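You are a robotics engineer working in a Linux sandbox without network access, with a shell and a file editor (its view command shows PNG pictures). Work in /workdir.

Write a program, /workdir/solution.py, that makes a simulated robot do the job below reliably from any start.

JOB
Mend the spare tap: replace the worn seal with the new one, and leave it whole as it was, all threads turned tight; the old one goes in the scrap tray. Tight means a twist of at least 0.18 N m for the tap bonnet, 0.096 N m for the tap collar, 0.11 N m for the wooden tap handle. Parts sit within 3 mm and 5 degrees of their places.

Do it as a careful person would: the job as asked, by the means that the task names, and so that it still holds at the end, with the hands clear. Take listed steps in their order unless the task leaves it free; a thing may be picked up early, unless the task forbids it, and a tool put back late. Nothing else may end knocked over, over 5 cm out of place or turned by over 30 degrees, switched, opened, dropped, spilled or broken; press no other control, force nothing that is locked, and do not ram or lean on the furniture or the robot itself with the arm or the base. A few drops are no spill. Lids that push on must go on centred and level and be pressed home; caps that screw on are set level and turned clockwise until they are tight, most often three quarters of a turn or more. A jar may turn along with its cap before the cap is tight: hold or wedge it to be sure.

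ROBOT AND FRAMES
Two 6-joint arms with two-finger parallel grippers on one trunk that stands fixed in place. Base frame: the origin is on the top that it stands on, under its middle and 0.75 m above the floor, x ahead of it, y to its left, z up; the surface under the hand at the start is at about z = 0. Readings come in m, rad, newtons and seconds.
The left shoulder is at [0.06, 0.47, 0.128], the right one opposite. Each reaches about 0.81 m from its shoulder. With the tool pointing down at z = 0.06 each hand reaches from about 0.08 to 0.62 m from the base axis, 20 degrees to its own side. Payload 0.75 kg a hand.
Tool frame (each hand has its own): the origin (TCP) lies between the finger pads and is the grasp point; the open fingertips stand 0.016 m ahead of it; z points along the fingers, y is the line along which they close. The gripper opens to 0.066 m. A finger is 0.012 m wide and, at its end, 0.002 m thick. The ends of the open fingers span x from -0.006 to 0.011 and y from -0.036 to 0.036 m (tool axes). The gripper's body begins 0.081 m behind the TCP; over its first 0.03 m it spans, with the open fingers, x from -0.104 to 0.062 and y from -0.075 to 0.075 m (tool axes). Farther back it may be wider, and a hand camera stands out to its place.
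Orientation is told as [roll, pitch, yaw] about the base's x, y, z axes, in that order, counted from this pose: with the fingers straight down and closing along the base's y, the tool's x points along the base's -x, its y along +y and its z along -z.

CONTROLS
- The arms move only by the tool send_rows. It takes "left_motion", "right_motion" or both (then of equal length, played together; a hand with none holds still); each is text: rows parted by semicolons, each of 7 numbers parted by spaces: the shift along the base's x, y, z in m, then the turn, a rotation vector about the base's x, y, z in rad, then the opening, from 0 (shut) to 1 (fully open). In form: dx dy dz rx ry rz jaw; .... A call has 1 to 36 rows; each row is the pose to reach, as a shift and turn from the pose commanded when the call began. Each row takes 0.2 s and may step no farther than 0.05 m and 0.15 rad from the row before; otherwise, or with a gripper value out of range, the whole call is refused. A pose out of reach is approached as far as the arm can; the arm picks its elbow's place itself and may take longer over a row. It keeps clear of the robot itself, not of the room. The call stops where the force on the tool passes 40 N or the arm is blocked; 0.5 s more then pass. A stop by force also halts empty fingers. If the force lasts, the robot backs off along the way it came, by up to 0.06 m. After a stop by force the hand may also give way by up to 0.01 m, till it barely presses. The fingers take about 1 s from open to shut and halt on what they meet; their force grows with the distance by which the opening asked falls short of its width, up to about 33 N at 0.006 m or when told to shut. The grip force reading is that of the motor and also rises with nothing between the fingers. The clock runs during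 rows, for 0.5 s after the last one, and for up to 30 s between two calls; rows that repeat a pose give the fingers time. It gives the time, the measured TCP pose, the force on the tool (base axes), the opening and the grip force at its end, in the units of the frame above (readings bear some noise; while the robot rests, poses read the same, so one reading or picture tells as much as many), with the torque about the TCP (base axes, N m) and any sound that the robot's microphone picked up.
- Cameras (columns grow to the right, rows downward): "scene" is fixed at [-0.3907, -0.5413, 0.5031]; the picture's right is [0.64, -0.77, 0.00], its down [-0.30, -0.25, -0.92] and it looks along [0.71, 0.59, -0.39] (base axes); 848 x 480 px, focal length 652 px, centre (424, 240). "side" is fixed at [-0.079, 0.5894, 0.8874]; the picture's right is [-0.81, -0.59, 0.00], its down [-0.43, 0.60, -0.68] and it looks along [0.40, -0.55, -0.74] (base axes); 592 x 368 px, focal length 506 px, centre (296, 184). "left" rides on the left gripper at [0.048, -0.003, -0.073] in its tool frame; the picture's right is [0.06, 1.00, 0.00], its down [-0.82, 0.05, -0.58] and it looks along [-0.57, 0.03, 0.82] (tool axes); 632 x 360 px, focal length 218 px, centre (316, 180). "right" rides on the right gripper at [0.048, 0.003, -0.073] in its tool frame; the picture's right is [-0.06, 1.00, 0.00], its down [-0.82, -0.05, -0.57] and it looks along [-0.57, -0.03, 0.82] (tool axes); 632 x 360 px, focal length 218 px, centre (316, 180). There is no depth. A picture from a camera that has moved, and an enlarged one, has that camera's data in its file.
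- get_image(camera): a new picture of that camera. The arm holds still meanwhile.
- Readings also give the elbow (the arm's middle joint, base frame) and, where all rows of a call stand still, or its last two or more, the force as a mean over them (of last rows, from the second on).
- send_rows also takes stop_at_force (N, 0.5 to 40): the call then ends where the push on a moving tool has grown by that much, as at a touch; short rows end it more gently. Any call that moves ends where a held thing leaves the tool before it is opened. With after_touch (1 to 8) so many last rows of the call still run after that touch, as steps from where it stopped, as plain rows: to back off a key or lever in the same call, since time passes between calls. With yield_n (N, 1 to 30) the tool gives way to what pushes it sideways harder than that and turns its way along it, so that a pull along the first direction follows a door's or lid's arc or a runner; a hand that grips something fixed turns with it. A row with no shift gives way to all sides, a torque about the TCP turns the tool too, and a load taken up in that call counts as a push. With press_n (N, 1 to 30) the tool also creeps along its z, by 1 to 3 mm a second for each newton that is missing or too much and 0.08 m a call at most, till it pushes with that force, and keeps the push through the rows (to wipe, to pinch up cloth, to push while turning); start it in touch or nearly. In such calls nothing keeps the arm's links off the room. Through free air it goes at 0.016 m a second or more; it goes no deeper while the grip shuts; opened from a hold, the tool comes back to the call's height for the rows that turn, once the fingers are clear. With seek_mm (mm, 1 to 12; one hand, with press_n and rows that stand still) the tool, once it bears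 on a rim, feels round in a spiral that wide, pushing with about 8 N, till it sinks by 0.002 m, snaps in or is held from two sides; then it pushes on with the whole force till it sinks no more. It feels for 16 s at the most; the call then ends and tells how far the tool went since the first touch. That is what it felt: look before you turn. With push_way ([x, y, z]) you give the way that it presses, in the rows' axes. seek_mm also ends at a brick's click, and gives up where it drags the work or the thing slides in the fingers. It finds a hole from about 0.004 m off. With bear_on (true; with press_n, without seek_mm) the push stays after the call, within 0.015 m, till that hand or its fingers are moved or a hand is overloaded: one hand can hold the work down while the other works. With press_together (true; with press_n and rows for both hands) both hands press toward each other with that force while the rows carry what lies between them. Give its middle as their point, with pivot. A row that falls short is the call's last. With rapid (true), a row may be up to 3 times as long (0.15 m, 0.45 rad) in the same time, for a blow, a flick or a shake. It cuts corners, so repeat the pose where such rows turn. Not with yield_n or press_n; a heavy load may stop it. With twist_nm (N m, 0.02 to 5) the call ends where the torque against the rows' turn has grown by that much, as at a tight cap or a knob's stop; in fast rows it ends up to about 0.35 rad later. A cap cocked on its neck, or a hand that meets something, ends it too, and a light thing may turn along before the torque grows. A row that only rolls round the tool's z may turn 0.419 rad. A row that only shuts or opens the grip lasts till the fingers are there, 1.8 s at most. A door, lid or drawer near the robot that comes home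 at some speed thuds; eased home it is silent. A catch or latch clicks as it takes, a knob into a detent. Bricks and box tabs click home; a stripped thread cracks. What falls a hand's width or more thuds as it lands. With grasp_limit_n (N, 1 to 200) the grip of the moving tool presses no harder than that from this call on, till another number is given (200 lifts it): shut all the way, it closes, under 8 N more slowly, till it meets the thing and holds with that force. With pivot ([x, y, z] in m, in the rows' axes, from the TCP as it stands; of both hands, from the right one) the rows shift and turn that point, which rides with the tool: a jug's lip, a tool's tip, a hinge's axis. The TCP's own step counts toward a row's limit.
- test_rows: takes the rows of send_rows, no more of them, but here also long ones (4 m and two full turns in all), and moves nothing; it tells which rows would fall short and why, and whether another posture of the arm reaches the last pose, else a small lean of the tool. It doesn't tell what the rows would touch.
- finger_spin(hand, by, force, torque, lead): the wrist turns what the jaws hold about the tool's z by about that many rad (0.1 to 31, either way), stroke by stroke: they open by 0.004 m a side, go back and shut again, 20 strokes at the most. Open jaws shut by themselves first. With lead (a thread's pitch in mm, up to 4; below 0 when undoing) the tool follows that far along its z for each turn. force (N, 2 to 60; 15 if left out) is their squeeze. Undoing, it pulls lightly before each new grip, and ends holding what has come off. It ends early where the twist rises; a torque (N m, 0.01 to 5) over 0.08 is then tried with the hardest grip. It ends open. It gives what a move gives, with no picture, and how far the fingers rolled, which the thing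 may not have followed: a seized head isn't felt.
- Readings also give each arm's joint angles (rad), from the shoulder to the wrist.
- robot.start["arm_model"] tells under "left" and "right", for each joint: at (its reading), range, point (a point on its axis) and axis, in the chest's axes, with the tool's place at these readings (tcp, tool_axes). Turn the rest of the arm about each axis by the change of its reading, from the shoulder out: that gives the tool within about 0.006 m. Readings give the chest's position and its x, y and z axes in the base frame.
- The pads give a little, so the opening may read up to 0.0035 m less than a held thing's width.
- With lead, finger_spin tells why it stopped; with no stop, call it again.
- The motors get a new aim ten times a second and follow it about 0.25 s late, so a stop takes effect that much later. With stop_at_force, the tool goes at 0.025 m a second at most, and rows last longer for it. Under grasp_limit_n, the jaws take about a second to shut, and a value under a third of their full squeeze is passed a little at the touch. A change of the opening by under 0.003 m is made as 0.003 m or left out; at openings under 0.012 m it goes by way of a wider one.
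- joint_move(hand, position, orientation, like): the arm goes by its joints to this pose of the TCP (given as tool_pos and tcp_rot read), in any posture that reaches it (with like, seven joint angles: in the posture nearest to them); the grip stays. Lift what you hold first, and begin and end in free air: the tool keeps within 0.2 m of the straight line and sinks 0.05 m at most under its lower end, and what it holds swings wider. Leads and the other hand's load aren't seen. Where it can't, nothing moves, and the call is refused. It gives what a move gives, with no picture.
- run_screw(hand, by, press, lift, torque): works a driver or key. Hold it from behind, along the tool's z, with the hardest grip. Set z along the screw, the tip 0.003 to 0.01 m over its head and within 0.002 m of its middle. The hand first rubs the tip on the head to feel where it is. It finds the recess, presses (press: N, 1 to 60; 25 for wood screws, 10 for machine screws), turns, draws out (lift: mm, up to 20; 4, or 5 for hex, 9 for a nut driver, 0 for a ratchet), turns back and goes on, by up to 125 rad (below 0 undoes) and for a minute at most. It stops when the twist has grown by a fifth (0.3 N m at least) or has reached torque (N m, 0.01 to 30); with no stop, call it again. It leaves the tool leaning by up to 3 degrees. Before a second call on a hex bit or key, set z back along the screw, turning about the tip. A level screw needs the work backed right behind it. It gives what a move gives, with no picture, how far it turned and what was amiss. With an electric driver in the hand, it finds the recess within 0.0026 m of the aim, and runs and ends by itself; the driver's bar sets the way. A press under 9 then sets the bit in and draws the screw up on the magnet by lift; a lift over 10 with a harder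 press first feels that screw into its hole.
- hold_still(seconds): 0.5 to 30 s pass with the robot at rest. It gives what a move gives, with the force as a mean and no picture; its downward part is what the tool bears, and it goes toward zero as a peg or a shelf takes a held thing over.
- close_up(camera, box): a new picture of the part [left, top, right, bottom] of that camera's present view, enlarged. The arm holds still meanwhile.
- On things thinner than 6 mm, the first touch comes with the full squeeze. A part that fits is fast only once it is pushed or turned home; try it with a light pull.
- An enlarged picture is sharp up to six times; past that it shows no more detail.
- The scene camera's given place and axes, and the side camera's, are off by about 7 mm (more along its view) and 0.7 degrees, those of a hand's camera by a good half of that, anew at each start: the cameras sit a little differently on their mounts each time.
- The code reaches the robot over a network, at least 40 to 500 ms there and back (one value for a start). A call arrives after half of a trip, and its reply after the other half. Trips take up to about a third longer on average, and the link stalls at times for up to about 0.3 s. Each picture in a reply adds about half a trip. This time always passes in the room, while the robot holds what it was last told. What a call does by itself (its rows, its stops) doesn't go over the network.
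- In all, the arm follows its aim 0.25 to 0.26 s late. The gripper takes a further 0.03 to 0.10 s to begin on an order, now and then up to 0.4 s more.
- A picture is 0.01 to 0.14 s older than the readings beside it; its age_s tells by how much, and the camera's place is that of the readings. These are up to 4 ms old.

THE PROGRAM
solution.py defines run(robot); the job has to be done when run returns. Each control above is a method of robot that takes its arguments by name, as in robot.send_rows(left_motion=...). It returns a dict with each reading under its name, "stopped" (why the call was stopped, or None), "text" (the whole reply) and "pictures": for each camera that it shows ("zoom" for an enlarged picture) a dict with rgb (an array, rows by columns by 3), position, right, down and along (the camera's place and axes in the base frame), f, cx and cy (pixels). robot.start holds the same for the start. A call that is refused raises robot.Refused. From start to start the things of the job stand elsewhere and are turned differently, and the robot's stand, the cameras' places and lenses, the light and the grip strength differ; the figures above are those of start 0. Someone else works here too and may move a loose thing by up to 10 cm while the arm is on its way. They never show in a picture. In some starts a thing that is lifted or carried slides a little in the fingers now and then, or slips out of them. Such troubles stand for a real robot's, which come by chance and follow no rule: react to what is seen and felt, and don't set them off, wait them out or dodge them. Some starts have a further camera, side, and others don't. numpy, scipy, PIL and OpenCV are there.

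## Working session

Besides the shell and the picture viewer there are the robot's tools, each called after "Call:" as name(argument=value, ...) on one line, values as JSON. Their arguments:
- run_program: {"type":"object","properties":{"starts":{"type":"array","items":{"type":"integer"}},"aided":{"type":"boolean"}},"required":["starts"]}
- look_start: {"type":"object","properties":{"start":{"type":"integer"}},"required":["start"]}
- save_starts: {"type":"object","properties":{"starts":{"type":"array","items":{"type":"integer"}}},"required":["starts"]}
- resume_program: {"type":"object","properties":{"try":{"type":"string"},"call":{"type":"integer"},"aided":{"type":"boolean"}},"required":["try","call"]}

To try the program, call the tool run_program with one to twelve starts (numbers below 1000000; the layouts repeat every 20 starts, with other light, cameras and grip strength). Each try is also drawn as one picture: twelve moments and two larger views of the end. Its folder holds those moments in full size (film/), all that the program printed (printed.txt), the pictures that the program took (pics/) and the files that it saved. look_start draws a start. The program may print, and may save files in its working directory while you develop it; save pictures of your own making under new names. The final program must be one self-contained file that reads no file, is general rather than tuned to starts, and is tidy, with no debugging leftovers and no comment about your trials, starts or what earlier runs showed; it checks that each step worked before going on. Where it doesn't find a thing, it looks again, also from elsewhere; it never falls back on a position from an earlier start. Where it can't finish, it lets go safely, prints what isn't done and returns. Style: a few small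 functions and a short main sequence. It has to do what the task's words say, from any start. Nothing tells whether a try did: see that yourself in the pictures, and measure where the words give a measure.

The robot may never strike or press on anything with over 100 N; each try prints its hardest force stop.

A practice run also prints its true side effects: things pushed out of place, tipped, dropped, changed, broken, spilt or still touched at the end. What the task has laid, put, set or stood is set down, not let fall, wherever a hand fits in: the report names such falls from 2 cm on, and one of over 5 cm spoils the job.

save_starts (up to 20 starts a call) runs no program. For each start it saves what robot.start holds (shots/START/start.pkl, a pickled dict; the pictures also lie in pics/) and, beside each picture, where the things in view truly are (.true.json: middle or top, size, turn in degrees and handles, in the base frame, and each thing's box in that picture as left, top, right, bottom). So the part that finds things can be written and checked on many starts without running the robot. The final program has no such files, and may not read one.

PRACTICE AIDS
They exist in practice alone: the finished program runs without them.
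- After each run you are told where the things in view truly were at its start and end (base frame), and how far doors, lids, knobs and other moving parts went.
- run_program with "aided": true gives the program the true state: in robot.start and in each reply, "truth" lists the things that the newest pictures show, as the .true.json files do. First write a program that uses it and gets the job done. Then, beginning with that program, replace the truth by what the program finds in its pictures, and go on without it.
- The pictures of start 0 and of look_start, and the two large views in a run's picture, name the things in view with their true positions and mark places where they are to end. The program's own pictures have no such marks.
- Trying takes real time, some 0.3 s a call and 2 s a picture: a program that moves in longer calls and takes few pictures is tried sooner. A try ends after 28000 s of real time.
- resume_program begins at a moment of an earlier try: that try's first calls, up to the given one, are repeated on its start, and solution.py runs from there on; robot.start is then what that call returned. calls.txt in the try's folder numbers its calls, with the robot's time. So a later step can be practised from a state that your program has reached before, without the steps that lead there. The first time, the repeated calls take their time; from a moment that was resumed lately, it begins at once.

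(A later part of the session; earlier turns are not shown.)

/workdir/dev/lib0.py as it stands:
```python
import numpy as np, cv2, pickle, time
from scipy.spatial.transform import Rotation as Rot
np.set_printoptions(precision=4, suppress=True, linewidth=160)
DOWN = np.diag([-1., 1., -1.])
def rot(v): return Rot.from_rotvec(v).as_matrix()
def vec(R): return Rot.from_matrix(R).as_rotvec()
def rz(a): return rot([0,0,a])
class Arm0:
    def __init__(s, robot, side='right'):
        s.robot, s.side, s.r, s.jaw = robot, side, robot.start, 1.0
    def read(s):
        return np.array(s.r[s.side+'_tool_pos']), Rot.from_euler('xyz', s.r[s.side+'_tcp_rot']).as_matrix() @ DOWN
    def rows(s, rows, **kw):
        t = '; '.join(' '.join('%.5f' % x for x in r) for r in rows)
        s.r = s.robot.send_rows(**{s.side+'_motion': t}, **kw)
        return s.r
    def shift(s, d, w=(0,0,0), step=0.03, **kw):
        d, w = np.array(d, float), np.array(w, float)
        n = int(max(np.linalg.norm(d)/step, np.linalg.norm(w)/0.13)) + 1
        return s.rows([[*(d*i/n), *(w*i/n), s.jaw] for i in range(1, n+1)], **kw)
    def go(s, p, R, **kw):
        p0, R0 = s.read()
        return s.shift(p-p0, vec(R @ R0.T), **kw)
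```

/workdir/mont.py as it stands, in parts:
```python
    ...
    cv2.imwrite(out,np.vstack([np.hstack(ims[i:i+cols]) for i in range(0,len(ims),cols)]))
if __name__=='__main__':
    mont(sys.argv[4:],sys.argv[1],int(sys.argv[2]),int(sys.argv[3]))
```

```bash
cd /workdir; ls runs runs/*start9; cut -c1-400 runs/003*/printed.txt
```

```text
runs:
002_start0
003_start0
003_start9

runs/003_start9:
calls.txt
data.pkl
film
film.png
pics
printed.txt
solution.py
clock: 1.0
left_tool_pos: [0.3965, 0.4694, 0.2697]
left_tcp_rot: [0.002, 0.014, 0.0]
left_force: [-1.2, -0.2, -0.9]
left_torque: [0.0, -0.06, -0.02]
left_finger_gap: 0.0661
left_grasp_force: 0.0
left_joint angles: [0.002, -0.059, 0.0, 1.501, -0.002, 1.714, 0.002]
left_elbow: [0.102, 0.4699, 0.4309]
right_tool_pos: [0.3495, -0.3066, 0.3042]
right_tcp_rot: [-0.007, 0.012, 0.003]
right_force: [-4.0, -1.8, -3.5]
right_torque: [0.03, -0.08, 0.0]
right_finger_gap: 0.0661
right_grasp_force: 0.1
right_joint angles: [0.513, -0.051, 0.0, 1.375, 0.0, 1.831, 0.51]
right_elbow: [0.0982, -0.448, 0.4309]
right joints allow a turn about the tool's z of: [2.443, -3.491]
chest position: [0.0001, -0.0002, 0.128]
chest axes: [[1.0, 0.0, 0.0], [0.0, 1.0, 0.0], [0.0, 0.0, 1.0]] ['stopped', 'text', 'clock', 'left_tool_pos', 'left_tcp_rot', 'left_force', 'left_torque', 'left_finger_gap', 'left_grasp_force', 'left_joint angles', 'left_elbow', 'right_tool_pos', 'right_tcp_rot', 'right_force', 'right_torque', 'right_finger_gap', 'right_grasp_force', 'right_joint angles', 'right_elbow', "right joints allow a turn 
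0 [ 0.2233 -0.1185  0.2943] [ 0.9996 -2.0386 -0.7248] [-0.7879  0.0601 -0.0443] None [-1.2, -2.6, -3.4] 3.1 2.6
taken ['stopped', 'text', 'taken', 'truth', 'pictures']
1 [ 0.258  -0.2218  0.3065] [0.4527 4.743  1.7122] [ 1.0677  0.3287 -0.3099] None [-2.4, -2.2, -2.4] 4.7 1.9
2 [ 0.2033 -0.1494  0.2991] [ 0.3295  1.8101 -2.8958] [-1.4537  0.1268  0.2507] None [1.1, 5.3, 3.5] 6.4 2.1
3 [ 0.1894 -0.2499  0.3125] [ 1.1199 -0.4018  3.6891] [ 0.1369  1.6335 -0.8309] None [0.7, 2.8, 1.3] 9.5 3.4
4 [ 0.2728 -0.1616  0.3062] [-2.9823 -5.0349 -1.6368] [-0.1007  0.6651  0.0592] None [-1.3, -4.1, -1.9] 11.1 1.9
5 [ 0.2238 -0.2779  0.3087] [5.0325 1.7697 1.8953] [-0.0006 -0.4929  0.0042] None [2.6, 1.6, 1.6] 12.9 2.3
6 [ 0.1714 -0.199   0.3038] [-3.7552 -3.1605 -0.3801] [ 0.1724 -0.3178  0.071 ] None [-0.8, -3.4, -3.3] 14.4 1.9
7 [ 0.2322 -0.2503  0.3152] [1.1765 3.2214 0.3036] [-0.6662 -0.1743 -0.1058] None [1.2, 2.1, 2.7] 15.6 1.4
8 [ 0.1833 -0.1435  0.3105] [-1.3714 -2.5487 -0.6986] [-0.0963  0.6496  0.2673] None [-1.3, -3.5, -2.3] 17.1 1.7
9 [ 0.188  -0.2844  0.3157] [4.5544 4.7235 2.0432] [-0.4958 -1.2811 -0.1034] None [1.9, 1.1, 2.8] 19.3 2.4
10 [ 0.1971 -0.2986  0.3094] [-2.1453 -0.0545  0.7284] [ 0.0395 -0.1727 -0.0655] None [1.9, 3.0, 1.8] 20.7 1.5
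11 [ 0.1907 -0.1779  0.3142] [-4.274  -4.4123 -4.0516] [-0.549   0.9347 -0.1184] None [-0.9, -2.6, -2.1] 22.6 2.1
12 [ 0.2654 -0.2193  0.3077] [0.8813 3.0611 1.1149] [ 0.5998  1.2836 -0.2332] None [-2.6, -3.6, -2.7] 25.2 2.8
13 [ 0.258  -0.1309  0.3098] [ 2.4492 -1.0344  0.0893] [-1.8668  0.0613  0.4047] None [-2.4, -3.9, -3.5] 28.8 3.5
14 [ 0.2584 -0.288   0.3148] [-0.1402  2.8209  1.9354] [ 0.3906  0.7204 -0.066 ] None [1.7, 1.9, 2.0] 30.6 2.2
15 [ 0.243  -0.2659  0.3019] [-0.0471 -2.9072  4.0123] [ 0.9905 -0.1426 -0.1506] None [-0.3, -0.1, 2.3] 31.9 1.5
16 [ 0.1787 -0.1791  0.3014] [-0.6513 -2.1335 -3.5127] [-1.1683 -0.4682 -0.0985] None [-0.3, -2.2, -1.5] 33.3 1.6
17 [ 0.2624 -0.1793  0.3143] [-1.2053  2.8622 -3.3082] [ 0.1762 -0.2918  0.8027] None [-2.2, -3.4, -3.1] 34.9 1.7
18 [ 0.2766 -0.2535  0.2977] [ 1.9245  3.9458 -1.006 ] [-0.358   1.6205 -0.7098] None [2.5, 2.7, 2.6] 38.0 2.9
19 [ 0.2438 -0.2754  0.3013] [ 1.3317 -2.2766  2.8128] [-1.1042 -0.6978  0.5399] None [2.2, 2.6, 2.6] 40.0 2.2
20 [ 0.217 -0.26   0.3  ] [ 1.7 -1.1  0.3] [ 0.1423  0.5188 -1.5081] None [1.5, 2.2, 1.4] 42.0 1.8
21 [ 0.2426 -0.2892  0.1378] [-4.4505 -2.2041  4.3991] [-0.0567 -0.2141  0.9937] None [-0.2, 0.0, 1.5] 44.6 2.8
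22 [ 0.239  -0.3015  0.165 ] [-1.8894 -1.4874 -5.971 ] [-0.4742  0.2791 -0.3243] None [-2.2, -0.8, -2.2] 47.5 2.7
23 [ 0.2701 -0.2757  0.2093] [ 0.1512 -0.2259  0.3   ] [-1.1399 -0.153   0.4043] None [-2.0, -2.1, -2.4] 51.1 3.5
24 [ 0.2512 -0.3106  0.1073] [1.3086 2.5324 6.7495] [ 0.5967 -0.2256 -0.4271] None [0.1, 0.0, 1.4] 52.8 1.8
25 [ 0.2708 -0.2822  0.1094] [ 0.286  -1.7323 -5.3762] [-0.9425  0.8902  0.1685] None [3.6, 2.4, -0.5] 54.0 1.5
26 [ 0.2763 -0.3187  0.1854] [-1.4899  0.5741 -0.7668] [ 0.6074 -0.2683  0.5468] None [-2.2, -1.8, -1.4] 55.4 1.5
27 [ 0.2759 -0.2945  0.2167] [-0.486  -0.3968 -0.8101] [-0.2083  0.3006 -0.4607] None [-2.0, -1.8, -1.5] 57.4 2.2
28 [ 0.2386 -0.294   0.2123] [ 1.5722 -0.5956  1.2786] [ 0.6863  0.4719 -0.452 ] None [-3.2, -1.0, -1.9] 59.2 1.9
29 [ 0.2422 -0.2716  0.1395] [1.5149 2.4223 4.2724] [-0.6596  0.462   0.5166] None [-0.2, 0.3, 2.7] 62.9 3.2
30 [ 0.2516 -0.2416  0.1271] [-0.85   -0.9155 -3.6105] [-0.5915  0.2326  0.0223] None [2.1, 2.2, 1.0] 64.5 1.7
31 [ 0.2804 -0.3285  0.1295] [ 0.2498  0.3687 -0.0562] [-0.0694  1.5079  0.1135] None [3.0, 2.0, 0.0] 67.7 2.9
32 [ 0.2594 -0.2567  0.1719] [-0.7978 -3.4492 -1.5413] [-1.6025 -0.023   0.228 ] None [-2.4, -2.0, -1.5] 71.8 4.1
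33 [ 0.2483 -0.2962  0.152 ] [1.3231 3.4612 1.5804] [-0.4006  1.6566 -0.508 ] None [2.6, 3.1, 0.2] 74.6 2.9
34 [ 0.2441 -0.258   0.1687] [-3.2438 -3.3407 -4.4678] [-0.6911 -0.0619  0.0085] None [-0.8, -1.0, -1.3] 76.0 1.8
35 [ 0.2371 -0.2588  0.1227] [0.6669 0.9688 4.6352] [ 1.2466 -0.6464  0.1915] None [-2.2, -3.0, -2.5] 77.6 1.9
0 [ 1.   4.3 -1.7] [-0.768   0.6907 -0.1117] [2.7, 2.1, 1.0] [0.827, -0.216, 0.0, 2.077, 0.0, 1.3, 0.328]
1 [ 1.3 -1.2  0.5] [ 0.3704 -0.32   -0.0566] [2.3, 2.8, 1.1] [0.812, -0.248, 0.0, 2.1, 0.0, 1.283, 0.312]
2 [ 0.  -0.6  0.5] [ 0.2381 -0.1962  0.1149] [1.1, 0.7, -0.3] [0.819, -0.25, 0.0, 2.101, 0.0, 1.285, 0.314]
3 [-0.3 -0.7  0.5] [ 0.183  -0.0958  0.0575] [-0.6, -0.6, -0.8] [0.819, -0.25, 0.0, 2.101, 0.0, 1.286, 0.316]
4 [-0.4 -0.6  0.5] [ 0.183  -0.0958  0.0575] [-1.0, -0.3, 0.5] [0.819, -0.248, 0.0, 2.101, 0.0, 1.286, 0.318]
5 [-1.6 -1.4 -0.9] [-0.3433  0.2694  0.0579] [-1.9, -1.5, -1.4] [0.819, -0.243, 0.0, 2.1, 0.0, 1.293, 0.318]
6 [-0.6 -0.6 -1.4] [-0.3983  0.3699  0.0581] [-1.6, -1.9, -0.4] [0.819, -0.237, 0.0, 2.096, 0.0, 1.293, 0.318]
7 [ 0.1  0.  -0.5] [-0.3384  0.1417 -0.0567] [-1.2, -2.4, -1.7] [0.82, -0.237, 0.0, 2.093, -0.002, 1.293, 0.319]
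8 [ 1.3  0.7 -0.5] [-0.0549  0.1006 -0.0573] [-0.2, 0.4, -0.4] [0.817, -0.237, 0.0, 2.093, 0.002, 1.288, 0.318]
9 [ 0.7  1.2 -0.6] [ 0.      0.     -0.1719] [1.5, 1.5, -0.6] [0.82, -0.237, 0.0, 2.093, 0.0, 1.286, 0.321]
clock: 1.0
left_tool_pos: [0.262, 0.1231, 0.3143]
left_tcp_rot: [0.016, 0.005, -0.002]
left_force: [-1.3, 3.0, -2.7]
left_torque: [-0.1, 0.0, -0.01]
left_finger_gap: 0.0659
left_grasp_force: 0.0
left_joint angles: [1.044, 0.222, 0.0, 0.986, -0.002, 1.95, 1.04]
left_elbow: [0.122, 0.3629, 0.4081]
right_tool_pos: [0.263, -0.1176, 0.3441]
right_tcp_rot: [-0.008, 0.007, 0.005]
right_force: [-3.0, -4.5, -4.8]
right_torque: [0.05, -0.02, 0.02]
right_finger_gap: 0.0659
right_grasp_force: 0.0
right_joint angles: [1.047, 0.311, 0.0, 0.744, 0.002, 2.1, 1.042]
right_elbow: [0.1342, -0.3422, 0.396]
right joints allow a turn about the tool's z of: [1.92, -4.014]
chest position: [0.0001, 0.0001, 0.1281]
chest axes: [[1.0, 0.0, 0.0], [0.0, 1.0, 0.0], [0.0, 0.0, 1.0]] ['stopped', 'text', 'clock', 'left_tool_pos', 'left_tcp_rot', 'left_force', 'left_torque', 'left_finger_gap', 'left_grasp_force', 'left_joint angles', 'left_elbow', 'right_tool_pos', 'right_tcp_rot', 'right_force', 'right_torque', 'right_finger_gap', 'right_grasp_force', 'right_joint angles', 'right_elbow', "right joints allow a turn 
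0 [ 0.2153 -0.0833  0.2943] [ 1.5996  1.8943 -3.6248] [-1.0301  0.2111 -0.0689] None [1.6, 4.4, 1.7] 2.3 1.8
taken ['stopped', 'text', 'taken', 'truth', 'pictures']
1 [ 0.25   -0.2067  0.3065] [-2.8473 -0.9974  4.9122] [ 1.4226  0.3488 -0.2644] None [-1.6, -2.5, -3.0] 4.5 2.3
2 [ 0.1953 -0.1202  0.2991] [ 0.4295 -0.4617  1.9042] [-0.262   0.0214  0.2363] None [0.8, 0.7, 1.1] 6.3 2.1
3 [ 0.1814 -0.2402  0.3125] [ 2.0199  3.0926 -1.1109] [-0.0087  0.5547 -0.3695] None [0.9, 1.9, 1.9] 9.6 3.2
4 [ 0.2648 -0.1347  0.3062] [-3.4823 -4.9521 -2.2368] [-0.4967  0.8002  0.3311] None [-1.9, -3.4, -2.0] 11.5 2.4
5 [ 0.2158 -0.2736  0.3087] [4.3325 3.4826 2.6953] [-0.0927 -0.649  -0.6473] None [2.1, 2.8, 2.1] 13.6 2.3
6 [ 0.1634 -0.1795  0.3038] [-2.6552 -3.4184 -0.9801] [ 0.4694 -0.0097  0.3246] None [-1.4, -3.0, -3.1] 15.3 2.2
7 [ 0.2242 -0.2407  0.3152] [2.5765 2.7978 0.2036] [-0.5809  0.0469 -0.2783] None [1.8, 3.1, 3.0] 16.9 2.1
8 [ 0.1753 -0.1131  0.3105] [-2.6714 -4.9749 -2.3986] [-0.5583  0.129   0.1341] None [-1.5, -3.4, -2.2] 18.8 2.1
9 [ 0.18   -0.2814  0.3157] [2.5544 6.106  4.2432] [-0.1261 -1.6028 -0.2574] None [1.7, 2.2, 2.0] 21.2 2.5
10 [ 0.1891 -0.2984  0.3094] [-0.6453 -0.7169  0.1284] [0.4687 0.1289 0.2121] None [1.6, 1.7, 1.5] 23.0 2.2
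11 [ 0.1827 -0.1542  0.3142] [-3.374  -4.8676 -3.9516] [-0.7772  0.7077 -0.8685] None [-0.9, -2.5, -1.7] 25.1 2.2
12 [ 0.2574 -0.2036  0.3077] [1.0813 3.0205 1.2149] [ 0.777   1.6487 -0.1   ] None [-2.6, -3.5, -2.8] 27.9 2.8
13 [ 0.25   -0.0981  0.3098] [  3.2492 -24.6986  -2.5107] [ 0.8392  4.117  24.718 ] None [-3.1, -4.6, -3.9] 31.2 3.1
14 [ 0.2504 -0.2857  0.3148] [-0.3402  2.6003  1.4354] [ 0.1742  0.4667 -0.3093] None [1.6, 3.0, 3.0] 33.3 2.4
15 [ 0.235  -0.2593  0.3019] [-0.7471 -4.3144  3.9123] [ 1.0199 -0.4286 -0.2627] None [0.4, -0.3, 1.3] 34.7 1.8
16 [ 0.1707 -0.1556  0.3014] [ 0.3487 -2.3605 -5.0127] [-1.6494 -0.3028  0.3333] None [-0.8, -3.4, -1.9] 36.6 1.9
17 [ 0.2544 -0.1559  0.3143] [-1.2053  4.0732 -1.0082] [ 0.4296 -0.4249  0.6937] None [-2.4, -4.0, -4.1] 38.5 2.2
18 [ 0.2686 -0.2445  0.2977] [1.2245 2.1469 0.994 ] [-0.0882  1.505  -0.8283] None [2.7, 3.2, 2.3] 41.7 2.8
19 [ 0.2358 -0.2707  0.3013] [ 1.4317 -0.6375  0.9128] [-0.9359 -0.6658  0.5254] None [1.3, 2.3, 2.3] 44.1 2.5
20 [ 0.209 -0.26   0.3  ] [ 0.5 -0.8  0.4] [ 0.05    0.592  -0.7638] None [1.9, 2.3, 2.5] 46.3 2.3
21 [ 0.2346 -0.2726  0.1378] [-2.0505 -2.0947  4.2991] [-0.0452 -0.6302  0.5006] None [1.3, 0.4, 1.9] 49.1 3.1
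22 [ 0.231  -0.2899  0.165 ] [-2.9894 -1.1701 -5.271 ] [-0.4622  0.0735 -0.1752] None [-2.5, -2.0, -1.8] 52.2 3.0
23 [ 0.2621 -0.2536  0.2093] [ 1.6512 -0.7144 -0.4   ] [-1.0156  0.1298  0.3559] None [-2.3, -2.3, -2.2] 56.1 3.7
24 [ 0.2432 -0.3028  0.1073] [1.0086 2.4576 6.4495] [ 0.6639  0.0535 -0.3141] None [0.5, 0.2, 2.0] 57.9 2.0
25 [ 0.2628 -0.2627  0.1094] [-0.114  -2.3806 -6.3762] [-0.7282  0.547  -0.0087] None [3.5, 1.8, 0.0] 59.4 1.8
26 [ 0.2683 -0.3141  0.1854] [-1.9899  0.7691 -1.7668] [0.2501 0.0622 0.3816] None [-0.3, -1.2, -1.8] 61.1 1.9
27 [ 0.2679 -0.2801  0.2167] [0.714  0.4705 2.1899] [ 0.4668  0.1242 -0.271 ] None [-2.7, -1.1, -2.3] 63.6 2.1
28 [ 0.2306 -0.2794  0.2123] [1.0722 0.0688 1.3786] [ 0.3901  0.3355 -0.4944] None [-1.9, -1.8, -1.7] 65.7 2.2
29 [ 0.2342 -0.2479  0.1395] [0.7149 0.0863 2.6724] [-0.4467  0.2624  0.5311] None [0.3, 1.3, 1.3] 69.5 3.9
30 [ 0.2436 -0.2056  0.1271] [-0.35    0.5354  0.2895] [-0.5624 -0.2263 -0.3867] None [0.7, 1.2, 1.8] 71.4 2.0
31 [ 0.2724 -0.3278  0.1295] [ 0.1498  0.5461 -3.4562] [-0.4759  1.248   0.1759] None [1.5, 1.4, -0.6] 75.0 3.7
32 [ 0.2514 -0.2268  0.1719] [-0.4978 -3.0726 -1.0413] [-1.1552  0.236   0.5178] None [-2.2, -2.1, -1.1] 79.2 3.9
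33 [ 0.2403 -0.2824  0.152 ] [0.6231 2.5026 1.1804] [-0.2702  1.2726 -0.7949] None [0.6, 2.2, 0.7] 82.4 3.2
34 [ 0.2361 -0.2287  0.1687] [-2.3438 -3.832  -0.4678] [-0.3439 -0.1815  0.1211] None [-1.5, -1.8, -0.8] 84.1 1.8
35 [ 0.2291 -0.2298  0.1227] [1.1669 1.6067 0.2352] [ 0.6931 -0.3179  0.1879] None [-1.8, -2.3, -0.9] 85.7 2.1
0 [ 0.4  3.5 -0.6] [-0.5803  0.4669 -0.1702] [2.0, 2.4, 0.4] [0.848, -0.241, 0.0, 2.098, 0.0, 1.299, 0.351]
1 [0.  0.3 0.1] [ 0.11   -0.2011  0.0573] [2.1, 2.3, 1.0] [0.843, -0.262, 0.0, 2.114, -0.002, 1.286, 0.342]
2 [ 1.3 -1.1  0.2] [ 0.2333 -0.0683  0.0576] [2.0, 2.0, 0.4] [0.833, -0.264, 0.0, 2.115, 0.003, 1.286, 0.33]
3 [ 0.2 -0.6  0.1] [ 0.2058 -0.0183 -0.0571] [1.2, -0.1, 1.0] [0.836, -0.264, 0.0, 2.115, 0.003, 1.288, 0.335]
4 [ 0.1 -0.7  0.1] [ 0.2058 -0.0183 -0.0571] [0.5, 1.4, -1.2] [0.836, -0.264, 0.0, 2.115, 0.003, 1.288, 0.335]
5 [-1.8  0.1  0.2] [-0.0962 -0.1828 -0.1721] [-0.2, -0.4, -1.0] [0.848, -0.265, 0.0, 2.117, -0.003, 1.29, 0.351]
6 [-1.7 -0.1 -0.2] [-0.3062 -0.038   0.4587] [-1.6, -1.8, -0.6] [0.848, -0.262, 0.0, 2.115, -0.005, 1.292, 0.34]
7 [ 0.2 -1.7 -0.5] [-0.2104  0.1463 -0.0571] [-1.1, -1.0, -1.1] [0.836, -0.26, 0.0, 2.115, 0.0, 1.292, 0.335]
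8 [ 0.5 -1.4 -0.3] [-0.2104  0.1463 -0.0571] [-1.7, -1.9, -1.6] [0.836, -0.26, 0.0, 2.114, 0.0, 1.292, 0.337]
9 [ 1.   0.4 -0.1] [ 0.151   0.0822 -0.1719] [-1.0, -1.0, -1.2] [0.836, -0.258, 0.0, 2.112, 0.003, 1.286, 0.337]
```

```bash
cd /workdir; cat > dev/ba.py <<'E'
import sys; sys.path.insert(0,'/workdir/dev')
from lib0 import *
from scipy.optimize import least_squares
import itertools
def camR(p): 
    M=np.array([p['right'],p['down'],p['along']]).T; u,_,vt=np.linalg.svd(M); return u@vt
def feats(pics):
    g=[cv2.cvtColor(p['rgb'],cv2.COLOR_RGB2GRAY) for p in pics]
    mask=np.full(g[0].shape,255,np.uint8)
    cv2.fillPoly(mask,[np.array([[0,165],[275,110],[200,360],[0,360]]),np.array([[632,155],[365,108],[440,360],[632,360]])],0)
    sift=cv2.SIFT_create(contrastThreshold=0.01,enable_precise_upscale=True)
    out=[]
    for p,im in zip(pics,g):
        k,d=sift.detectAndCompute(im,mask)
        uv=np.array([x.pt for x in k])+0.5
        d=np.sqrt(d/d.sum(1,keepdims=True))
        out.append((np.c_[(uv-[p['cx'],p['cy']])/p['f'],np.ones(len(uv))],d))
    return out
def matches(F):
    bf=cv2.BFMatcher(); M=[]
    for i,j in itertools.combinations(range(len(F)),2):
        m=[(a.queryIdx,a.trainIdx) for a,b in bf.knnMatch(F[i][1],F[j][1],k=2) if a.distance<.7*b.distance]
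        if len(m)<20: continue
        m=np.array(m); a,b=F[i][0][m[:,0]],F[j][0][m[:,1]]
        E,ok=cv2.findEssentialMat(a[:,:2],b[:,:2],np.eye(3),cv2.USAC_MAGSAC,.999,1/218)
        if ok is None: continue
        ok=ok.ravel()>0
        if ok.sum()>=15: M.append((i,j,m[ok]))
    return M
def chain(model,q):
    R=np.eye(3);t=np.zeros(3);ax=[];pt=[]
    for k in (0,1,3,4,5,6):
        a=np.array(model['axis'][k]);p=np.array(model['point'][k])+[0,0,.128]
        ax.append(R@a);pt.append(R@p+t)
        Rk=rot(a*(q[k]-model['at'][k])); t=t+R@(p-Rk@p); R=R@Rk
    return np.array(ax),np.array(pt),R@(np.array(model['tcp'])+[0,0,.128])+t,R@np.array(model['tool_axes']).T
def samp(C,R,I,J,A,B):
    a=np.einsum('nij,nj->ni',R[I],A);b=np.einsum('nij,nj->ni',R[J],B);t=C[J]-C[I]
    ga=np.einsum('nji,nj->ni',R[I],np.cross(b,t))[:,:2];gb=np.einsum('nji,nj->ni',R[J],np.cross(t,a))[:,:2]
    return 218*np.einsum('ni,ni->n',t,np.cross(a,b))/np.sqrt((ga**2).sum(1)+(gb**2).sum(1))
def load(run):
    st,data=pickle.load(open(run+'/data.pkl','rb'))
    pics=[d[1] for d in data]
    try: F,M=pickle.load(open('/tmp/fm_'+run.replace('/','_'),'rb'))
    except Exception:
        F=feats(pics);M=matches(F);pickle.dump((F,M),open('/tmp/fm_'+run.replace('/','_'),'wb'))
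    return st,data,pics,F,M
if __name__=='__main__':
    run=sys.argv[1]
    st,data,pics,F,M=load(run)
    print([len(f[0]) for f in F],len(M),sum(len(m[2]) for m in M))
    I=np.concatenate([[i]*len(m) for i,j,m in M]);J=np.concatenate([[j]*len(m) for i,j,m in M])
    A=np.concatenate([F[i][0][m[:,0]] for i,j,m in M]);B=np.concatenate([F[j][0][m[:,1]] for i,j,m in M])
    print(np.bincount(np.r_[I,J]))
    mod=st['arm_model']['right']
    P=np.array([d[0]['right_tool_pos'] for d in data]);RT=np.array([Rot.from_euler('xyz',d[0]['right_tcp_rot']).as_matrix()@DOWN for d in data])
    Q=np.array([d[0]['right_joint angles'] for d in data])
    C0=np.array([p['position'] for p in pics]);R0=np.array([camR(p) for p in pics])
    ch=[chain(mod,q) for q in Q]
    print('fk err',np.std([c[2] for c in ch]-P,0),np.mean([c[2] for c in ch]-P,0))
    m=np.einsum('nji,nj->ni',RT,C0-P);print('mount',m.mean(0),m.std(0))
    AX=np.array([c[0] for c in ch]);PT=np.array([c[1] for c in ch])
    # gravity torque proxies
    def tau(n):
        pt=PT[n];ax=AX[n]
        ms=[(1,(pt[1]+pt[2])/2,1.2),(2,(pt[2]+pt[4])/2,1.0),(4,(pt[4]*.6+P[n]*.4),1.0)]
        return np.array([sum(ax[k]@np.cross(c-pt[k],[0,0,-9.8*w]) for f,c,w in ms if k<=f) for k in range(6)])
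    TAU=np.array([tau(n) for n in range(len(P))])
    Q6=Q[:,[0,1,3,4,5,6]];DIR=np.sign(np.diff(np.r_[Q6[:1],Q6],axis=0))
    def model(x):
        dq=x[:6]+x[12:18]*TAU+x[18:24]*DIR+x[24:30]*np.tanh(TAU/.02)
        w=np.einsum('nk,nki->ni',dq,AX);d=np.einsum('nk,nki->ni',dq,np.cross(AX,C0[:,None]-PT))
        W=Rot.from_rotvec(w).as_matrix()
        return C0+d+np.einsum('nij,j->ni',W@RT,x[6:9]),W@R0@rot(x[9:12])
    for name,idx in [('none',[]),('off',range(1,12)),('off+g',[*range(1,12),13,14,15,16]),('off+g+dir',[*range(1,12),13,14,15,16,*range(18,24)]),('all',[*range(1,12),13,14,15,16,*range(18,24),27,28])]:
        idx=list(idx);x=np.zeros(30)
        def f(y):
            x[idx]=y;return samp(*model(x),I,J,A,B)
        if idx:
            r=least_squares(f,x[idx],loss='soft_l1',f_scale=.5,x_scale=.01);e=f(r.x)
        else: e=f([])
        print(name,np.median(abs(e)),np.percentile(abs(e),90));print(' off',np.degrees(x[:6]),'mount',x[6:9]*1000,np.degrees(x[9:12]),'\n g',np.degrees(x[12:18]),'dir',np.degrees(x[18:24]),np.degrees(x[27:29]))
E
time python3 dev/ba.py runs/003_start0; python3 dev/ba.py runs/003_start9
```

```text
[760, 573, 746, 833, 748, 786, 875, 607, 642, 652, 700, 788, 933, 510, 722, 632, 674, 614, 614, 538, 695, 338, 414, 362, 224, 359, 339, 385, 480, 359, 328, 412, 358, 273, 415, 184] 289 14335
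[ 733 1128  853 1379 1469 1124 1515 1430  923 1332  816 1009 1504  739  757  974 1078  785 1420 1135 1513  388  247  323  163  144  263  795  634  185  272
   77  193  784  460  126]
fk err [0.0002 0.0002 0.0002] [0. 0. 0.]
mount [ 0.0475  0.0028 -0.0727] [0.0002 0.0003 0.0002]
none 1.2218477157089567 3.371874036440532
 off [0. 0. 0. 0. 0. 0.] mount [0. 0. 0.] [0. 0. 0.] 
 g [0. 0. 0. 0. 0. 0.] dir [0. 0. 0. 0. 0. 0.] [0. 0.]
off 0.20628765885431039 0.6694307704869292
 off [ 0.      0.1584  0.3036  0.9113 -0.4067  1.9694] mount [-4.7051 -4.8073  1.1929] [-0.0473  2.6938 -4.105 ] 
 g [0. 0. 0. 0. 0. 0.] dir [0. 0. 0. 0. 0. 0.] [0. 0.]
off+g 0.1940844967612615 0.6656756037168207
 off [ 0.      0.3632  0.1093  0.9004 -0.4172  1.91  ] mount [-5.0169 -4.7492  3.0133] [ 0.0059  2.663  -4.0633] 
 g [ 0.     -0.0002  0.0373  0.36    0.2309  0.    ] dir [0. 0. 0. 0. 0. 0.] [0. 0.]
off+g+dir 0.191907557124728 0.6562752043740939
 off [ 0.      0.4306  0.0088  0.8988 -0.4066  1.3409] mount [-5.0259 -4.341   2.9579] [-0.0018  2.3319 -3.5864] 
 g [ 0.     -0.      0.0526  0.2619  0.1698  0.    ] dir [-0.0035 -0.0038 -0.001  -0.0163 -0.0058 -0.0031] [0. 0.]
all 0.19262677367680817 0.6582303281027172
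 off [ 0.      0.4098  0.0828  0.8997 -0.408   1.2196] mount [-4.9988 -4.2397  2.8878] [-0.0034  2.2545 -3.4769] 
 g [0.     0.0003 0.038  0.2037 0.2492 0.    ] dir [-0.0022 -0.0038 -0.0023 -0.0152 -0.0066 -0.0026] [ 0.0063 -0.0117]
[1345, 1123, 1311, 1287, 1198, 1180, 1384, 1122, 1422, 1251, 1181, 1410, 1187, 1192, 1476, 1301, 1266, 1295, 1054, 1234, 1174, 871, 906, 937, 547, 794, 917, 974, 809, 718, 704, 803, 797, 712, 1129, 380] 258 14965
[1412 1274 1342 1223 1598  889 1359 1700  944 1605  380 1729 1064  947  491  641 1768  563 1686  973 1733  105  457  187   48  111  119  923  703   58   33
  194   62  671  938]
fk err [0.0002 0.0002 0.0003] [-0. -0.  0.]
mount [ 0.0475  0.0027 -0.0727] [0.0003 0.0003 0.0003]
none 1.0382659626238944 2.540081213777207
 off [0. 0. 0. 0. 0. 0.] mount [0. 0. 0.] [0. 0. 0.] 
 g [0. 0. 0. 0. 0. 0.] dir [0. 0. 0. 0. 0. 0.] [0. 0.]
off 0.17383022222055183 0.6196689869696975
 off [ 0.      0.5645 -0.644  -0.2997 -1.827  -0.5489] mount [-3.8464 -2.3402  4.697 ] [ 0.3474  0.0576 -0.0267] 
 g [0. 0. 0. 0. 0. 0.] dir [0. 0. 0. 0. 0. 0.] [0. 0.]
off+g 0.17302456364818794 0.6172380619359985
 off [ 0.      0.6731 -0.5374 -0.2936 -1.8292 -0.0814] mount [-3.753  -2.7412  4.9283] [ 0.3404  0.3296 -0.4083] 
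 g [ 0.     -0.0072 -0.038   0.0209  0.0564  0.    ] dir [0. 0. 0. 0. 0. 0.] [0. 0.]
off+g+dir 0.17369791604457346 0.616120262727877
 off [ 0.      0.7247 -0.5635 -0.2951 -1.839   0.6485] mount [-3.7233 -3.3713  4.9052] [ 0.3375  0.7522 -0.9973] 
 g [ 0.     -0.0111 -0.0375  0.0223  0.0353  0.    ] dir [-0.0022  0.0165  0.009   0.001  -0.0039  0.0004] [0. 0.]
all 0.1732603921164895 0.6135631518440955
 off [ 0.      0.7075 -0.51   -0.2925 -1.8366  0.9393] mount [-3.7107 -3.6187  4.8759] [ 0.3367  0.919  -1.2337] 
 g [ 0.     -0.0101 -0.0469 -0.0748  0.0448  0.    ] dir [ 0.0009  0.0171  0.0091  0.0044 -0.0046 -0.0006] [ 0.0151 -0.0009]
real	0m8.417s
user	0m13.355s
sys	0m0.447s
```

```bash
cd /workdir; cat dev/lib0.py > solution.py; sed -n '/^def chain/,/^def samp/p' dev/ba.py | head -n -1 >> solution.py; cat >> solution.py <<'E'
def run(robot):
    a = Arm0(robot); rng = np.random.default_rng(1)
    f=open('log.txt','w')
    mod=robot.start['arm_model']['right']
    pc,Rc=a.read()
    def jac():
        ax,pt,p,R=chain(mod,a.r['right_joint angles'])
        return np.r_[np.cross(ax,p-pt).T,ax.T]
    def rep(tag):
        p1,R1=a.read(); e=np.r_[p1-pc,vec(R1@Rc.T)]
        print(tag,np.round(e[:3]*1000,1),'dq',np.round(np.linalg.solve(jac(),e)*1000,1),a.r['right_force'],a.r['clock'],file=f,flush=True)
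    rep('start')
    def mv(p,R=None):
        nonlocal pc,Rc
        R=Rc if R is None else R
        a.shift(p-pc,vec(R@Rc.T)); pc=np.array(p,float);Rc=R
    mv(np.array([.38,-.2,.28]));rep('m')
    P=np.array([.40,-.19,.14])
    mv(P,rz(.6)@DOWN);rep('m')
    for k in range(3):
        a.r=robot.hold_still(seconds=.5);rep(' hold')
    for k in range(3):
        a.rows([[0,0,0,0,0,0,1]]);rep(' zero')
    a.rows([[0,0,0,0,0,0,1]]*10);rep(' zero10')
    t=np.array([-.64,.77,0])
    for d,name in ((t,'t'),(np.array([0,0,1.]),'z')):
        for s in [1]*8+[-1]*12:
            mv(pc+s*d*.001);rep(name+str(s))
    for k in range(5):
        mv(P+rng.uniform(-.02,.02,3));rep('m')
        J=jac()
        a.rows([[*(J@np.array([1,1,-1,1,1,1])*.014*(1-i/12)*(-1)**i),1] for i in range(13)]);rep(' dither')
    for k in range(4):
        d=P+rng.uniform(-.02,.02,3)-pc
        a.rows([[*(d*min(1,i/2)),0,0,0,1] for i in range(1,9)]);pc=pc+d;rep('m+still')
E
```

```text
(no output)
```

Call:
run_program(starts=[1])

```text
start 1: the program ran to its end; ended at 93 s after 63 calls; force stops 0; side effects: none; picture: runs/004_start1/film.png
truly, at the start (base frame, m): spare tap stand middle [0.236, -0.078, 0.076], turned -50.0 degrees; new seal middle [0.248, -0.35, 0.027], turned -119.0 degrees; tap bonnet middle [0.236, -0.078, 0.117], turned -50.0 degrees; tap collar middle [0.236, -0.078, 0.14], turned -50.0 degrees; wooden tap handle middle [0.236, -0.078, 0.193], turned -50.0 degrees; tap scrap top [0.31, 0.179, 0.004], turned -93.0 degrees; scrap tray middle [0.31, 0.179, 0.013], turned -93.0 degrees; spare tap leaflet middle [0.596, -0.097, 0.133], turned -99.0 degrees; seal board middle [0.248, -0.35, 0.017], turned -119.0 degrees
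truly, at the end (base frame, m): spare tap stand middle [0.236, -0.078, 0.076], turned -50.0 degrees; new seal middle [0.248, -0.35, 0.027], turned -119.0 degrees; tap bonnet middle [0.236, -0.078, 0.117], turned -50.0 degrees; tap collar middle [0.236, -0.078, 0.14], turned -50.0 degrees; wooden tap handle middle [0.236, -0.078, 0.193], turned -50.0 degrees; tap scrap top [0.31, 0.179, 0.004], turned -93.0 degrees; spare tap leaflet middle [0.596, -0.097, 0.133], turned -99.0 degrees; seal board middle [0.248, -0.35, 0.017], turned -119.0 degrees; scrap tray middle [0.31, 0.179, 0.013], turned -93.0 degrees
```

```bash
cd /workdir; cat runs/004*/log.txt
```

```text
start [0. 0. 0.] dq [ 0. -0. -0.  0.  0. -0.] [0.0, 0.3, 0.4] 0.0
m [-2.  -1.6  1.9] dq [-2.2 -8.7  6.   5.2  2.4  2.1] [-4.5, -3.3, -3.0] 1.4
m [-1.9 -1.9  4. ] dq [ -4.6 -13.4   6.3   8.9   4.3  -4.3] [1.3, 1.2, 1.1] 3.3
 hold [-1.8 -1.9  2.5] dq [ -4.9 -10.8   7.7   9.1   2.5  -4.5] [0.3, 0.9, 2.0] 4.7
 hold [-1.9 -2.   2.1] dq [ -4.9 -11.1   9.4   9.1   1.   -4.6] [-0.2, -0.1, 1.7] 6.2
 hold [-1.7 -2.   2. ] dq [-5.3 -9.1  6.8  9.3  3.6 -6. ] [-0.9, 0.5, 1.6] 7.6
 zero [-1.8 -2.1  1.7] dq [-5.3 -9.4  8.3  9.3  2.4 -4. ] [-0.2, 0.7, 1.9] 8.7
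 zero [-1.8 -2.2  1.5] dq [-5.5 -9.5  9.1  9.3  1.7 -4.2] [-0.9, -0.5, 1.3] 9.8
 zero [-1.9 -2.2  1.2] dq [-5.4 -8.9  9.2  9.4  1.9 -4.1] [0.2, 0.3, 1.5] 11.0
 zero10 [-2.  -2.4  0.7] dq [-5.6 -9.3 11.5  9.4  0.  -4.4] [0.0, 0.2, 0.7] 13.9
t1 [-1.9 -3.4  0.6] dq [-7.6 -9.5 12.2  9.5  1.6 -6.4] [-2.2, -1.7, -0.2] 15.0
t1 [-1.5 -3.7  0.6] dq [-8.7 -9.4 12.1  9.5  1.7 -9.5] [-1.7, -1.4, -0.6] 16.1
t1 [-1.  -4.1  0.6] dq [-10.1  -8.8  11.2   9.5   2.  -10.9] [-1.6, -1.7, -0.5] 17.3
t1 [-0.8 -3.9  0.5] dq [ -9.9  -8.   10.2   9.5   2.  -10.7] [-1.6, -1.1, -0.6] 18.4
t1 [-0.7 -4.2  0.4] dq [-10.8  -7.    9.1   9.7   4.1 -11.6] [-2.3, -3.4, -1.6] 19.6
t1 [-1.3 -3.7  0.7] dq [ -9.1  -7.5   8.9   9.7   4.9 -11.8] [-1.7, -2.9, 0.2] 20.7
t1 [-1.5 -3.1  0.6] dq [ -7.6  -6.9   8.3   9.7   4.8 -10.4] [-3.4, -2.5, -1.2] 21.8
t1 [-1.2 -3.2  0.6] dq [-8.1 -7.5  9.2  9.6  2.4 -7.9] [-3.3, -2.9, -0.8] 23.0
t-1 [-2.1 -1.9  0.7] dq [-4.5 -7.3  8.5  9.6  2.8 -4.3] [-2.7, -2.6, -1.4] 24.1
t-1 [-2.7 -1.1  0.7] dq [-2.4 -7.   8.1  9.6  3.  -2.1] [-1.4, -1.0, 0.2] 25.2
t-1 [-2.8 -0.9  0.6] dq [-1.9 -6.9  8.3  9.6  2.7 -1.7] [-0.5, -0.8, 0.1] 26.4
t-1 [-3.4 -0.3  0.6] dq [ 0.2 -5.8  6.6  9.8  5.2  0.4] [-1.3, 0.5, -0.4] 27.5
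t-1 [-3.3 -0.2  0.6] dq [ 0.  -5.2  5.8  9.8  5.5  0.2] [-2.1, -1.5, -0.4] 28.6
t-1 [-3.5 -0.1  0.7] dq [ 0.5 -5.7  6.3  9.8  5.6  0.7] [-1.3, -0.5, 0.1] 29.8
t-1 [-3.  -0.8  0.6] dq [-1.4 -5.6  6.4  9.8  5.4 -1.2] [-0.8, -0.5, -0.4] 30.9
t-1 [-3.  -0.6  0.3] dq [-1.1 -5.1  6.7  9.8  4.6 -0.9] [1.1, 1.1, 0.1] 32.0
t-1 [-3.2 -0.5  0.6] dq [-0.6 -5.8  6.7  9.7  5.3 -0.4] [-1.4, -0.6, -0.1] 33.2
t-1 [-3.3 -0.4  0.5] dq [-0.3 -5.5  6.5  9.7  5.1 -0. ] [-0.8, -0.5, -0.3] 34.3
t-1 [-2.6 -1.5  0.6] dq [-3.3 -4.9  5.3  9.8  7.8 -2.1] [-3.0, -2.8, -0.8] 35.4
t-1 [-3.2 -0.7  0.6] dq [-1.2 -4.6  5.   9.9  7.9  0.1] [-1.6, -0.3, 0.3] 36.6
z1 [-3.1 -0.7 -0.4] dq [-1.3 -3.7  7.   9.9  4.9 -0.1] [-1.1, -0.1, -0.1] 37.7
z1 [-3.3 -0.9 -1.4] dq [-1.4 -4.  10.9  9.9  1.4 -0.2] [-1.8, -1.4, -1.1] 38.9
z1 [-3.6 -1.2 -2.3] dq [-1.6 -2.8 12.2 10.1  1.9 -0.5] [-1.2, -1.3, -1.0] 40.0
z1 [-3.6 -2.  -3.1] dq [-3.1 -2.6 14.7 10.2  1.3 -3.9] [-3.1, -1.9, -1.1] 41.1
z1 [-3.6 -2.5 -3.8] dq [-4.1 -1.2 15.  10.4  2.5 -3. ] [-1.9, -1.5, -1.3] 42.2
z1 [-3.9 -2.8 -4.1] dq [-4.3 -1.1 15.9 10.5  3.5 -3.1] [-1.3, -1.5, -2.4] 43.4
z1 [-3.8 -2.7 -4.3] dq [-4.2 -0.6 15.8 10.5  3.1 -3.1] [-1.6, -1.3, -1.9] 44.5
z1 [-3.7 -2.6 -4.5] dq [-4.2 -0.  15.6 10.5  2.7 -3. ] [-2.3, -2.0, -1.8] 45.6
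z-1 [-3.4 -2.5 -3.1] dq [-4.4 -1.3 12.7 10.4  4.9 -3.1] [-2.3, -1.7, -1.5] 46.8
z-1 [-3.2 -2.6 -1.7] dq [-4.8 -1.8  8.7 10.4  9.4 -3.5] [-1.5, -0.8, -0.8] 47.9
z-1 [-2.7 -2.3 -0.7] dq [-4.9 -2.5  6.3 10.1  9.5 -3.6] [-0.2, 0.3, -0.1] 49.0
z-1 [-2.  -1.5 -0. ] dq [-4.4 -1.4  2.3  9.9  9.5 -3. ] [1.7, 1.1, 0.9] 50.2
z-1 [-1.7 -1.3  0.9] dq [-4.4 -2.1  0.2  9.8 10.2 -3. ] [0.5, 1.9, 0.8] 51.3
z-1 [-1.6 -1.   2. ] dq [-3.8 -4.6  0.2  9.5  8.8 -2.4] [0.1, 0.5, 1.4] 52.4
z-1 [-1.2 -0.8  2.8] dq [-4.  -5.  -2.   9.3  9.3 -2.6] [0.9, 0.8, 1.7] 53.6
z-1 [-0.9 -0.9  3.1] dq [-5.  -5.3 -2.5 10.3  9.1 -3.8] [0.4, 0.9, 1.6] 54.7
z-1 [-0.8 -0.9  3.7] dq [-5.2 -5.4 -4.4 10.3 11.1 -3.9] [0.9, 0.3, 1.4] 55.8
z-1 [-1.3 -0.9  2.6] dq [-4.  -5.4 -0.7  9.4  8.4 -2.7] [1.5, 0.1, 1.6] 57.0
z-1 [-1.2 -0.8  3.2] dq [-4.4 -6.  -1.8 10.3  9.1 -3.3] [0.8, 0.3, 0.6] 58.1
z-1 [-1.1 -0.8  3.7] dq [-4.6 -6.1 -3.4 10.3 10.7 -3.4] [-0.2, 0.8, 1.6] 59.2
m [-4.3 -4.9 -0.6] dq [ -6.7 -12.5  21.3  10.6   4.2 -11. ] [-2.9, -2.8, -0.9] 60.4
 dither [-2.4 -1.1 -1.8] dq [-4.2 -2.1  9.4 13.3  0.3 -4. ] [0.1, 0.0, 0.1] 63.9
m [-2.3 -2.7 -9.6] dq [-7.5 13.8 12.2 13.4  1.5 -7.1] [-1.0, 0.3, -2.0] 65.2
 dither [-1.5 -1.3 -7.4] dq [ -5.9  12.4   6.6  12.9   1.6 -10.4] [4.1, 3.2, 0.6] 68.8
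m [-1.4 -1.7 -8.6] dq [ -6.8  11.1  12.6  13.   -5.2 -13.3] [3.1, 2.1, -0.6] 69.9
 dither [-1.6 -1.5 -5.6] dq [ -6.1   7.4   8.   13.    1.  -10.4] [2.3, 2.1, 0.2] 73.4
m [-0.9 -0.3 -6. ] dq [ -4.4  13.2   1.3  11.4   3.4 -12.6] [3.7, 3.4, 1.2] 74.8
 dither [-3.7 -3.1 -5.9] dq [ -5.1   2.7  16.7  11.9   2.4 -11.6] [-0.8, -1.6, -2.0] 78.3
m [-6.1 -4.1  1. ] dq [ -3.1 -17.8  23.4  11.5   5.2  -7.5] [-3.7, -2.3, -0.6] 79.4
 dither [-4.2 -2.   0.9] dq [ -2.9 -13.2  16.9  12.8  -0.1  -6.6] [-3.7, -2.7, -0.6] 82.9
m+still [-1.7 -0.8 -5.4] dq [-5.1 11.5  1.9 13.4  6.9 -7. ] [3.9, 3.3, 0.0] 85.5
m+still [-1.8 -2.9 -9.6] dq [ -8.3  14.   13.   12.2   0.3 -10.7] [1.3, 1.4, -1.4] 88.0
m+still [-3.7 -2.9 -1.8] dq [-5.6 -9.  19.4 12.9 -1.5 -9.6] [-3.1, -2.5, -1.5] 90.5
m+still [-4.6 -3.3 -0.4] dq [ -5.  -11.6  19.7  13.    3.1  -6. ] [-4.1, -2.9, -2.1] 93.1
```

```bash
cd /workdir; cat >> dev/ba.py <<'E'
    print('--- extra')
    def model2(x):
        C,R=model(x[:30])
        u=lambda v:v/np.linalg.norm(v,axis=1,keepdims=True)
        C=C+x[30]*u(PT[:,2]-PT[:,1])+x[31]*u(PT[:,4]-PT[:,2])+x[32]*AX[:,1]+x[33]*np.cross(AX[:,1],[0,0,1])
        return C,R
    def und(A,x):
        a=A[:,:2]+x[36:38];r2=(a**2).sum(1,keepdims=True)
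        return np.c_[a*(1+x[34]+x[35]*r2),A[:,2]]
    base=[1,2,3,4,*range(6,12)]
    for name,idx in [('base',base),('f',base+[34]),('f,k',base+[34,35]),('f,k,c',base+[34,35,36,37]),('links',base+[30,32,33]),('all',base+[13,14,15,16,30,32,33,34,35,36,37])]:
        x=np.zeros(38)
        def f(y):
            x[idx]=y;return samp(*model2(x),I,J,und(A,x),und(B,x))
        r=least_squares(f,x[idx],loss='cauchy',f_scale=.4,x_scale=.01);e=f(r.x)
        print(name,round(r.cost,1),np.median(abs(e)).round(4),'off',np.degrees(x[1:5]),'mount',x[6:9]*1000,np.degrees(x[9:12]),'\n     g',np.degrees(x[13:17]),'L',x[30:34]*1000,'lens',x[34:])
    C,R=model2(x)
    from scipy.sparse import lil_matrix
    n=len(C);S=lil_matrix((len(I)+6*n,6*n),dtype=int)
    for k in range(6): S[np.arange(len(I)),6*I+k]=1;S[np.arange(len(I)),6*J+k]=1
    S[len(I)+np.arange(6*n),np.arange(6*n)]=1
    A2,B2=und(A,x),und(B,x)
    def f(y):
        y6=y.reshape(-1,6);return np.r_[samp(C+y6[:,:3],Rot.from_rotvec(y6[:,3:]).as_matrix()@R,I,J,A2,B2),y/.003*.3]
    r=least_squares(f,np.zeros(6*n),jac_sparsity=S,loss='cauchy',f_scale=.4,x_scale=.001,max_nfev=30)
    print('free',r.cost,np.median(abs(r.fun)));y=r.x.reshape(-1,6)[:21];print(y[:,:3].std(0)*1000,np.degrees(y[:,3:].std(0)))
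E
python3 dev/ba.py runs/003_start0 | sed -n '/extra/,$p'; python3 dev/ba.py runs/003_start9| sed -n '/extra/,$p'
```

```text
--- extra
base 646.6 0.2056 off [ 0.0834  0.3218  0.9053 -0.4212] mount [-4.6185 -3.3964  1.2617] [-0.0481  1.5769 -2.4964] 
     g [0. 0. 0. 0.] L [0. 0. 0. 0.] lens [0. 0. 0. 0.]
f 641.8 0.1989 off [ 0.0429  0.3526  0.9011 -0.4471] mount [-5.2253 -3.3649  2.0539] [-0.0336  1.5741 -2.4946] 
     g [0. 0. 0. 0.] L [0. 0. 0. 0.] lens [0.0031 0.     0.     0.    ]
f,k 636.6 0.1965 off [-0.0096  0.357   0.8984 -0.4469] mount [-5.4407 -3.4211  2.6781] [-0.0567  1.5841 -2.5004] 
     g [0. 0. 0. 0.] L [0. 0. 0. 0.] lens [0.0036 0.002  0.     0.    ]
f,k,c 635.9 0.1951 off [ 0.023   0.3588  0.8993 -0.4528] mount [-5.4833 -3.3405  2.4864] [-0.0836  1.5838 -2.4986] 
     g [0. 0. 0. 0.] L [0. 0. 0. 0.] lens [ 0.0031  0.0019 -0.0002 -0.001 ]
links 644.8 0.2046 off [ 0.0866  0.3324  0.8891 -0.4259] mount [-4.698  -3.4728  1.0934] [-0.0409  1.589  -2.498 ] 
     g [0. 0. 0. 0.] L [-0.5197  0.      0.3939 -0.1871] lens [0. 0. 0. 0.]
all 625.9 0.1872 off [ 0.3616  0.1168  0.8771 -0.4537] mount [-5.4043 -3.3955  3.4205] [-0.0039  1.5931 -2.506 ] 
     g [-0.0052  0.0361  0.3431  0.2565] L [-0.5444  0.      0.3485 -0.2087] lens [ 0.0013  0.0006 -0.0001 -0.0006]
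free 556.8787500691077 0.1451428092992509
[0.2095 0.1848 0.1667] [0.0121 0.0082 0.0079]
--- extra
base 616.9 0.1725 off [ 0.5324 -0.6013 -0.2846 -1.8596] mount [-4.2138 -2.4498  4.5775] [ 0.3889  0.3369 -0.4789] 
     g [0. 0. 0. 0.] L [0. 0. 0. 0.] lens [0. 0. 0. 0.]
f 616.5 0.1731 off [ 0.5449 -0.6113 -0.2837 -1.8534] mount [-3.9803 -2.4302  4.3046] [ 0.3818  0.3364 -0.4805] 
     g [0. 0. 0. 0.] L [0. 0. 0. 0.] lens [-0.001  0.     0.     0.   ]
f,k 616.4 0.173 off [ 0.5484 -0.6115 -0.2841 -1.8542] mount [-3.9497 -2.4539  4.2311] [ 0.384   0.3397 -0.4817] 
     g [0. 0. 0. 0.] L [0. 0. 0. 0.] lens [-0.0011 -0.0002  0.      0.    ]
f,k,c 616.2 0.1726 off [ 0.5546 -0.6153 -0.2861 -1.8509] mount [-3.9564 -2.5835  4.2294] [ 0.3816  0.3255 -0.4782] 
     g [0. 0. 0. 0.] L [0. 0. 0. 0.] lens [-0.001  -0.0001  0.0006 -0.    ]
links 616.7 0.1726 off [ 0.5404 -0.6113 -0.2844 -1.8539] mount [-4.2568 -2.4679  4.4646] [ 0.3912  0.3377 -0.4783] 
     g [0. 0. 0. 0.] L [-0.2929  0.      0.0269 -0.1887] lens [0. 0. 0. 0.]
all 612.0 0.1701 off [ 0.7357 -0.4902 -0.2799 -1.8843] mount [-3.9358 -2.5486  4.1932] [ 0.4149  0.3377 -0.4888] 
     g [-0.0003 -0.0406  0.1868  0.2403] L [-0.9046  0.     -0.0037 -1.0992] lens [-0.0028 -0.0011  0.0003 -0.0005]
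free 591.3710487073322 0.1558564176422963
[0.1529 0.1347 0.1573] [0.0076 0.0066 0.0095]
```

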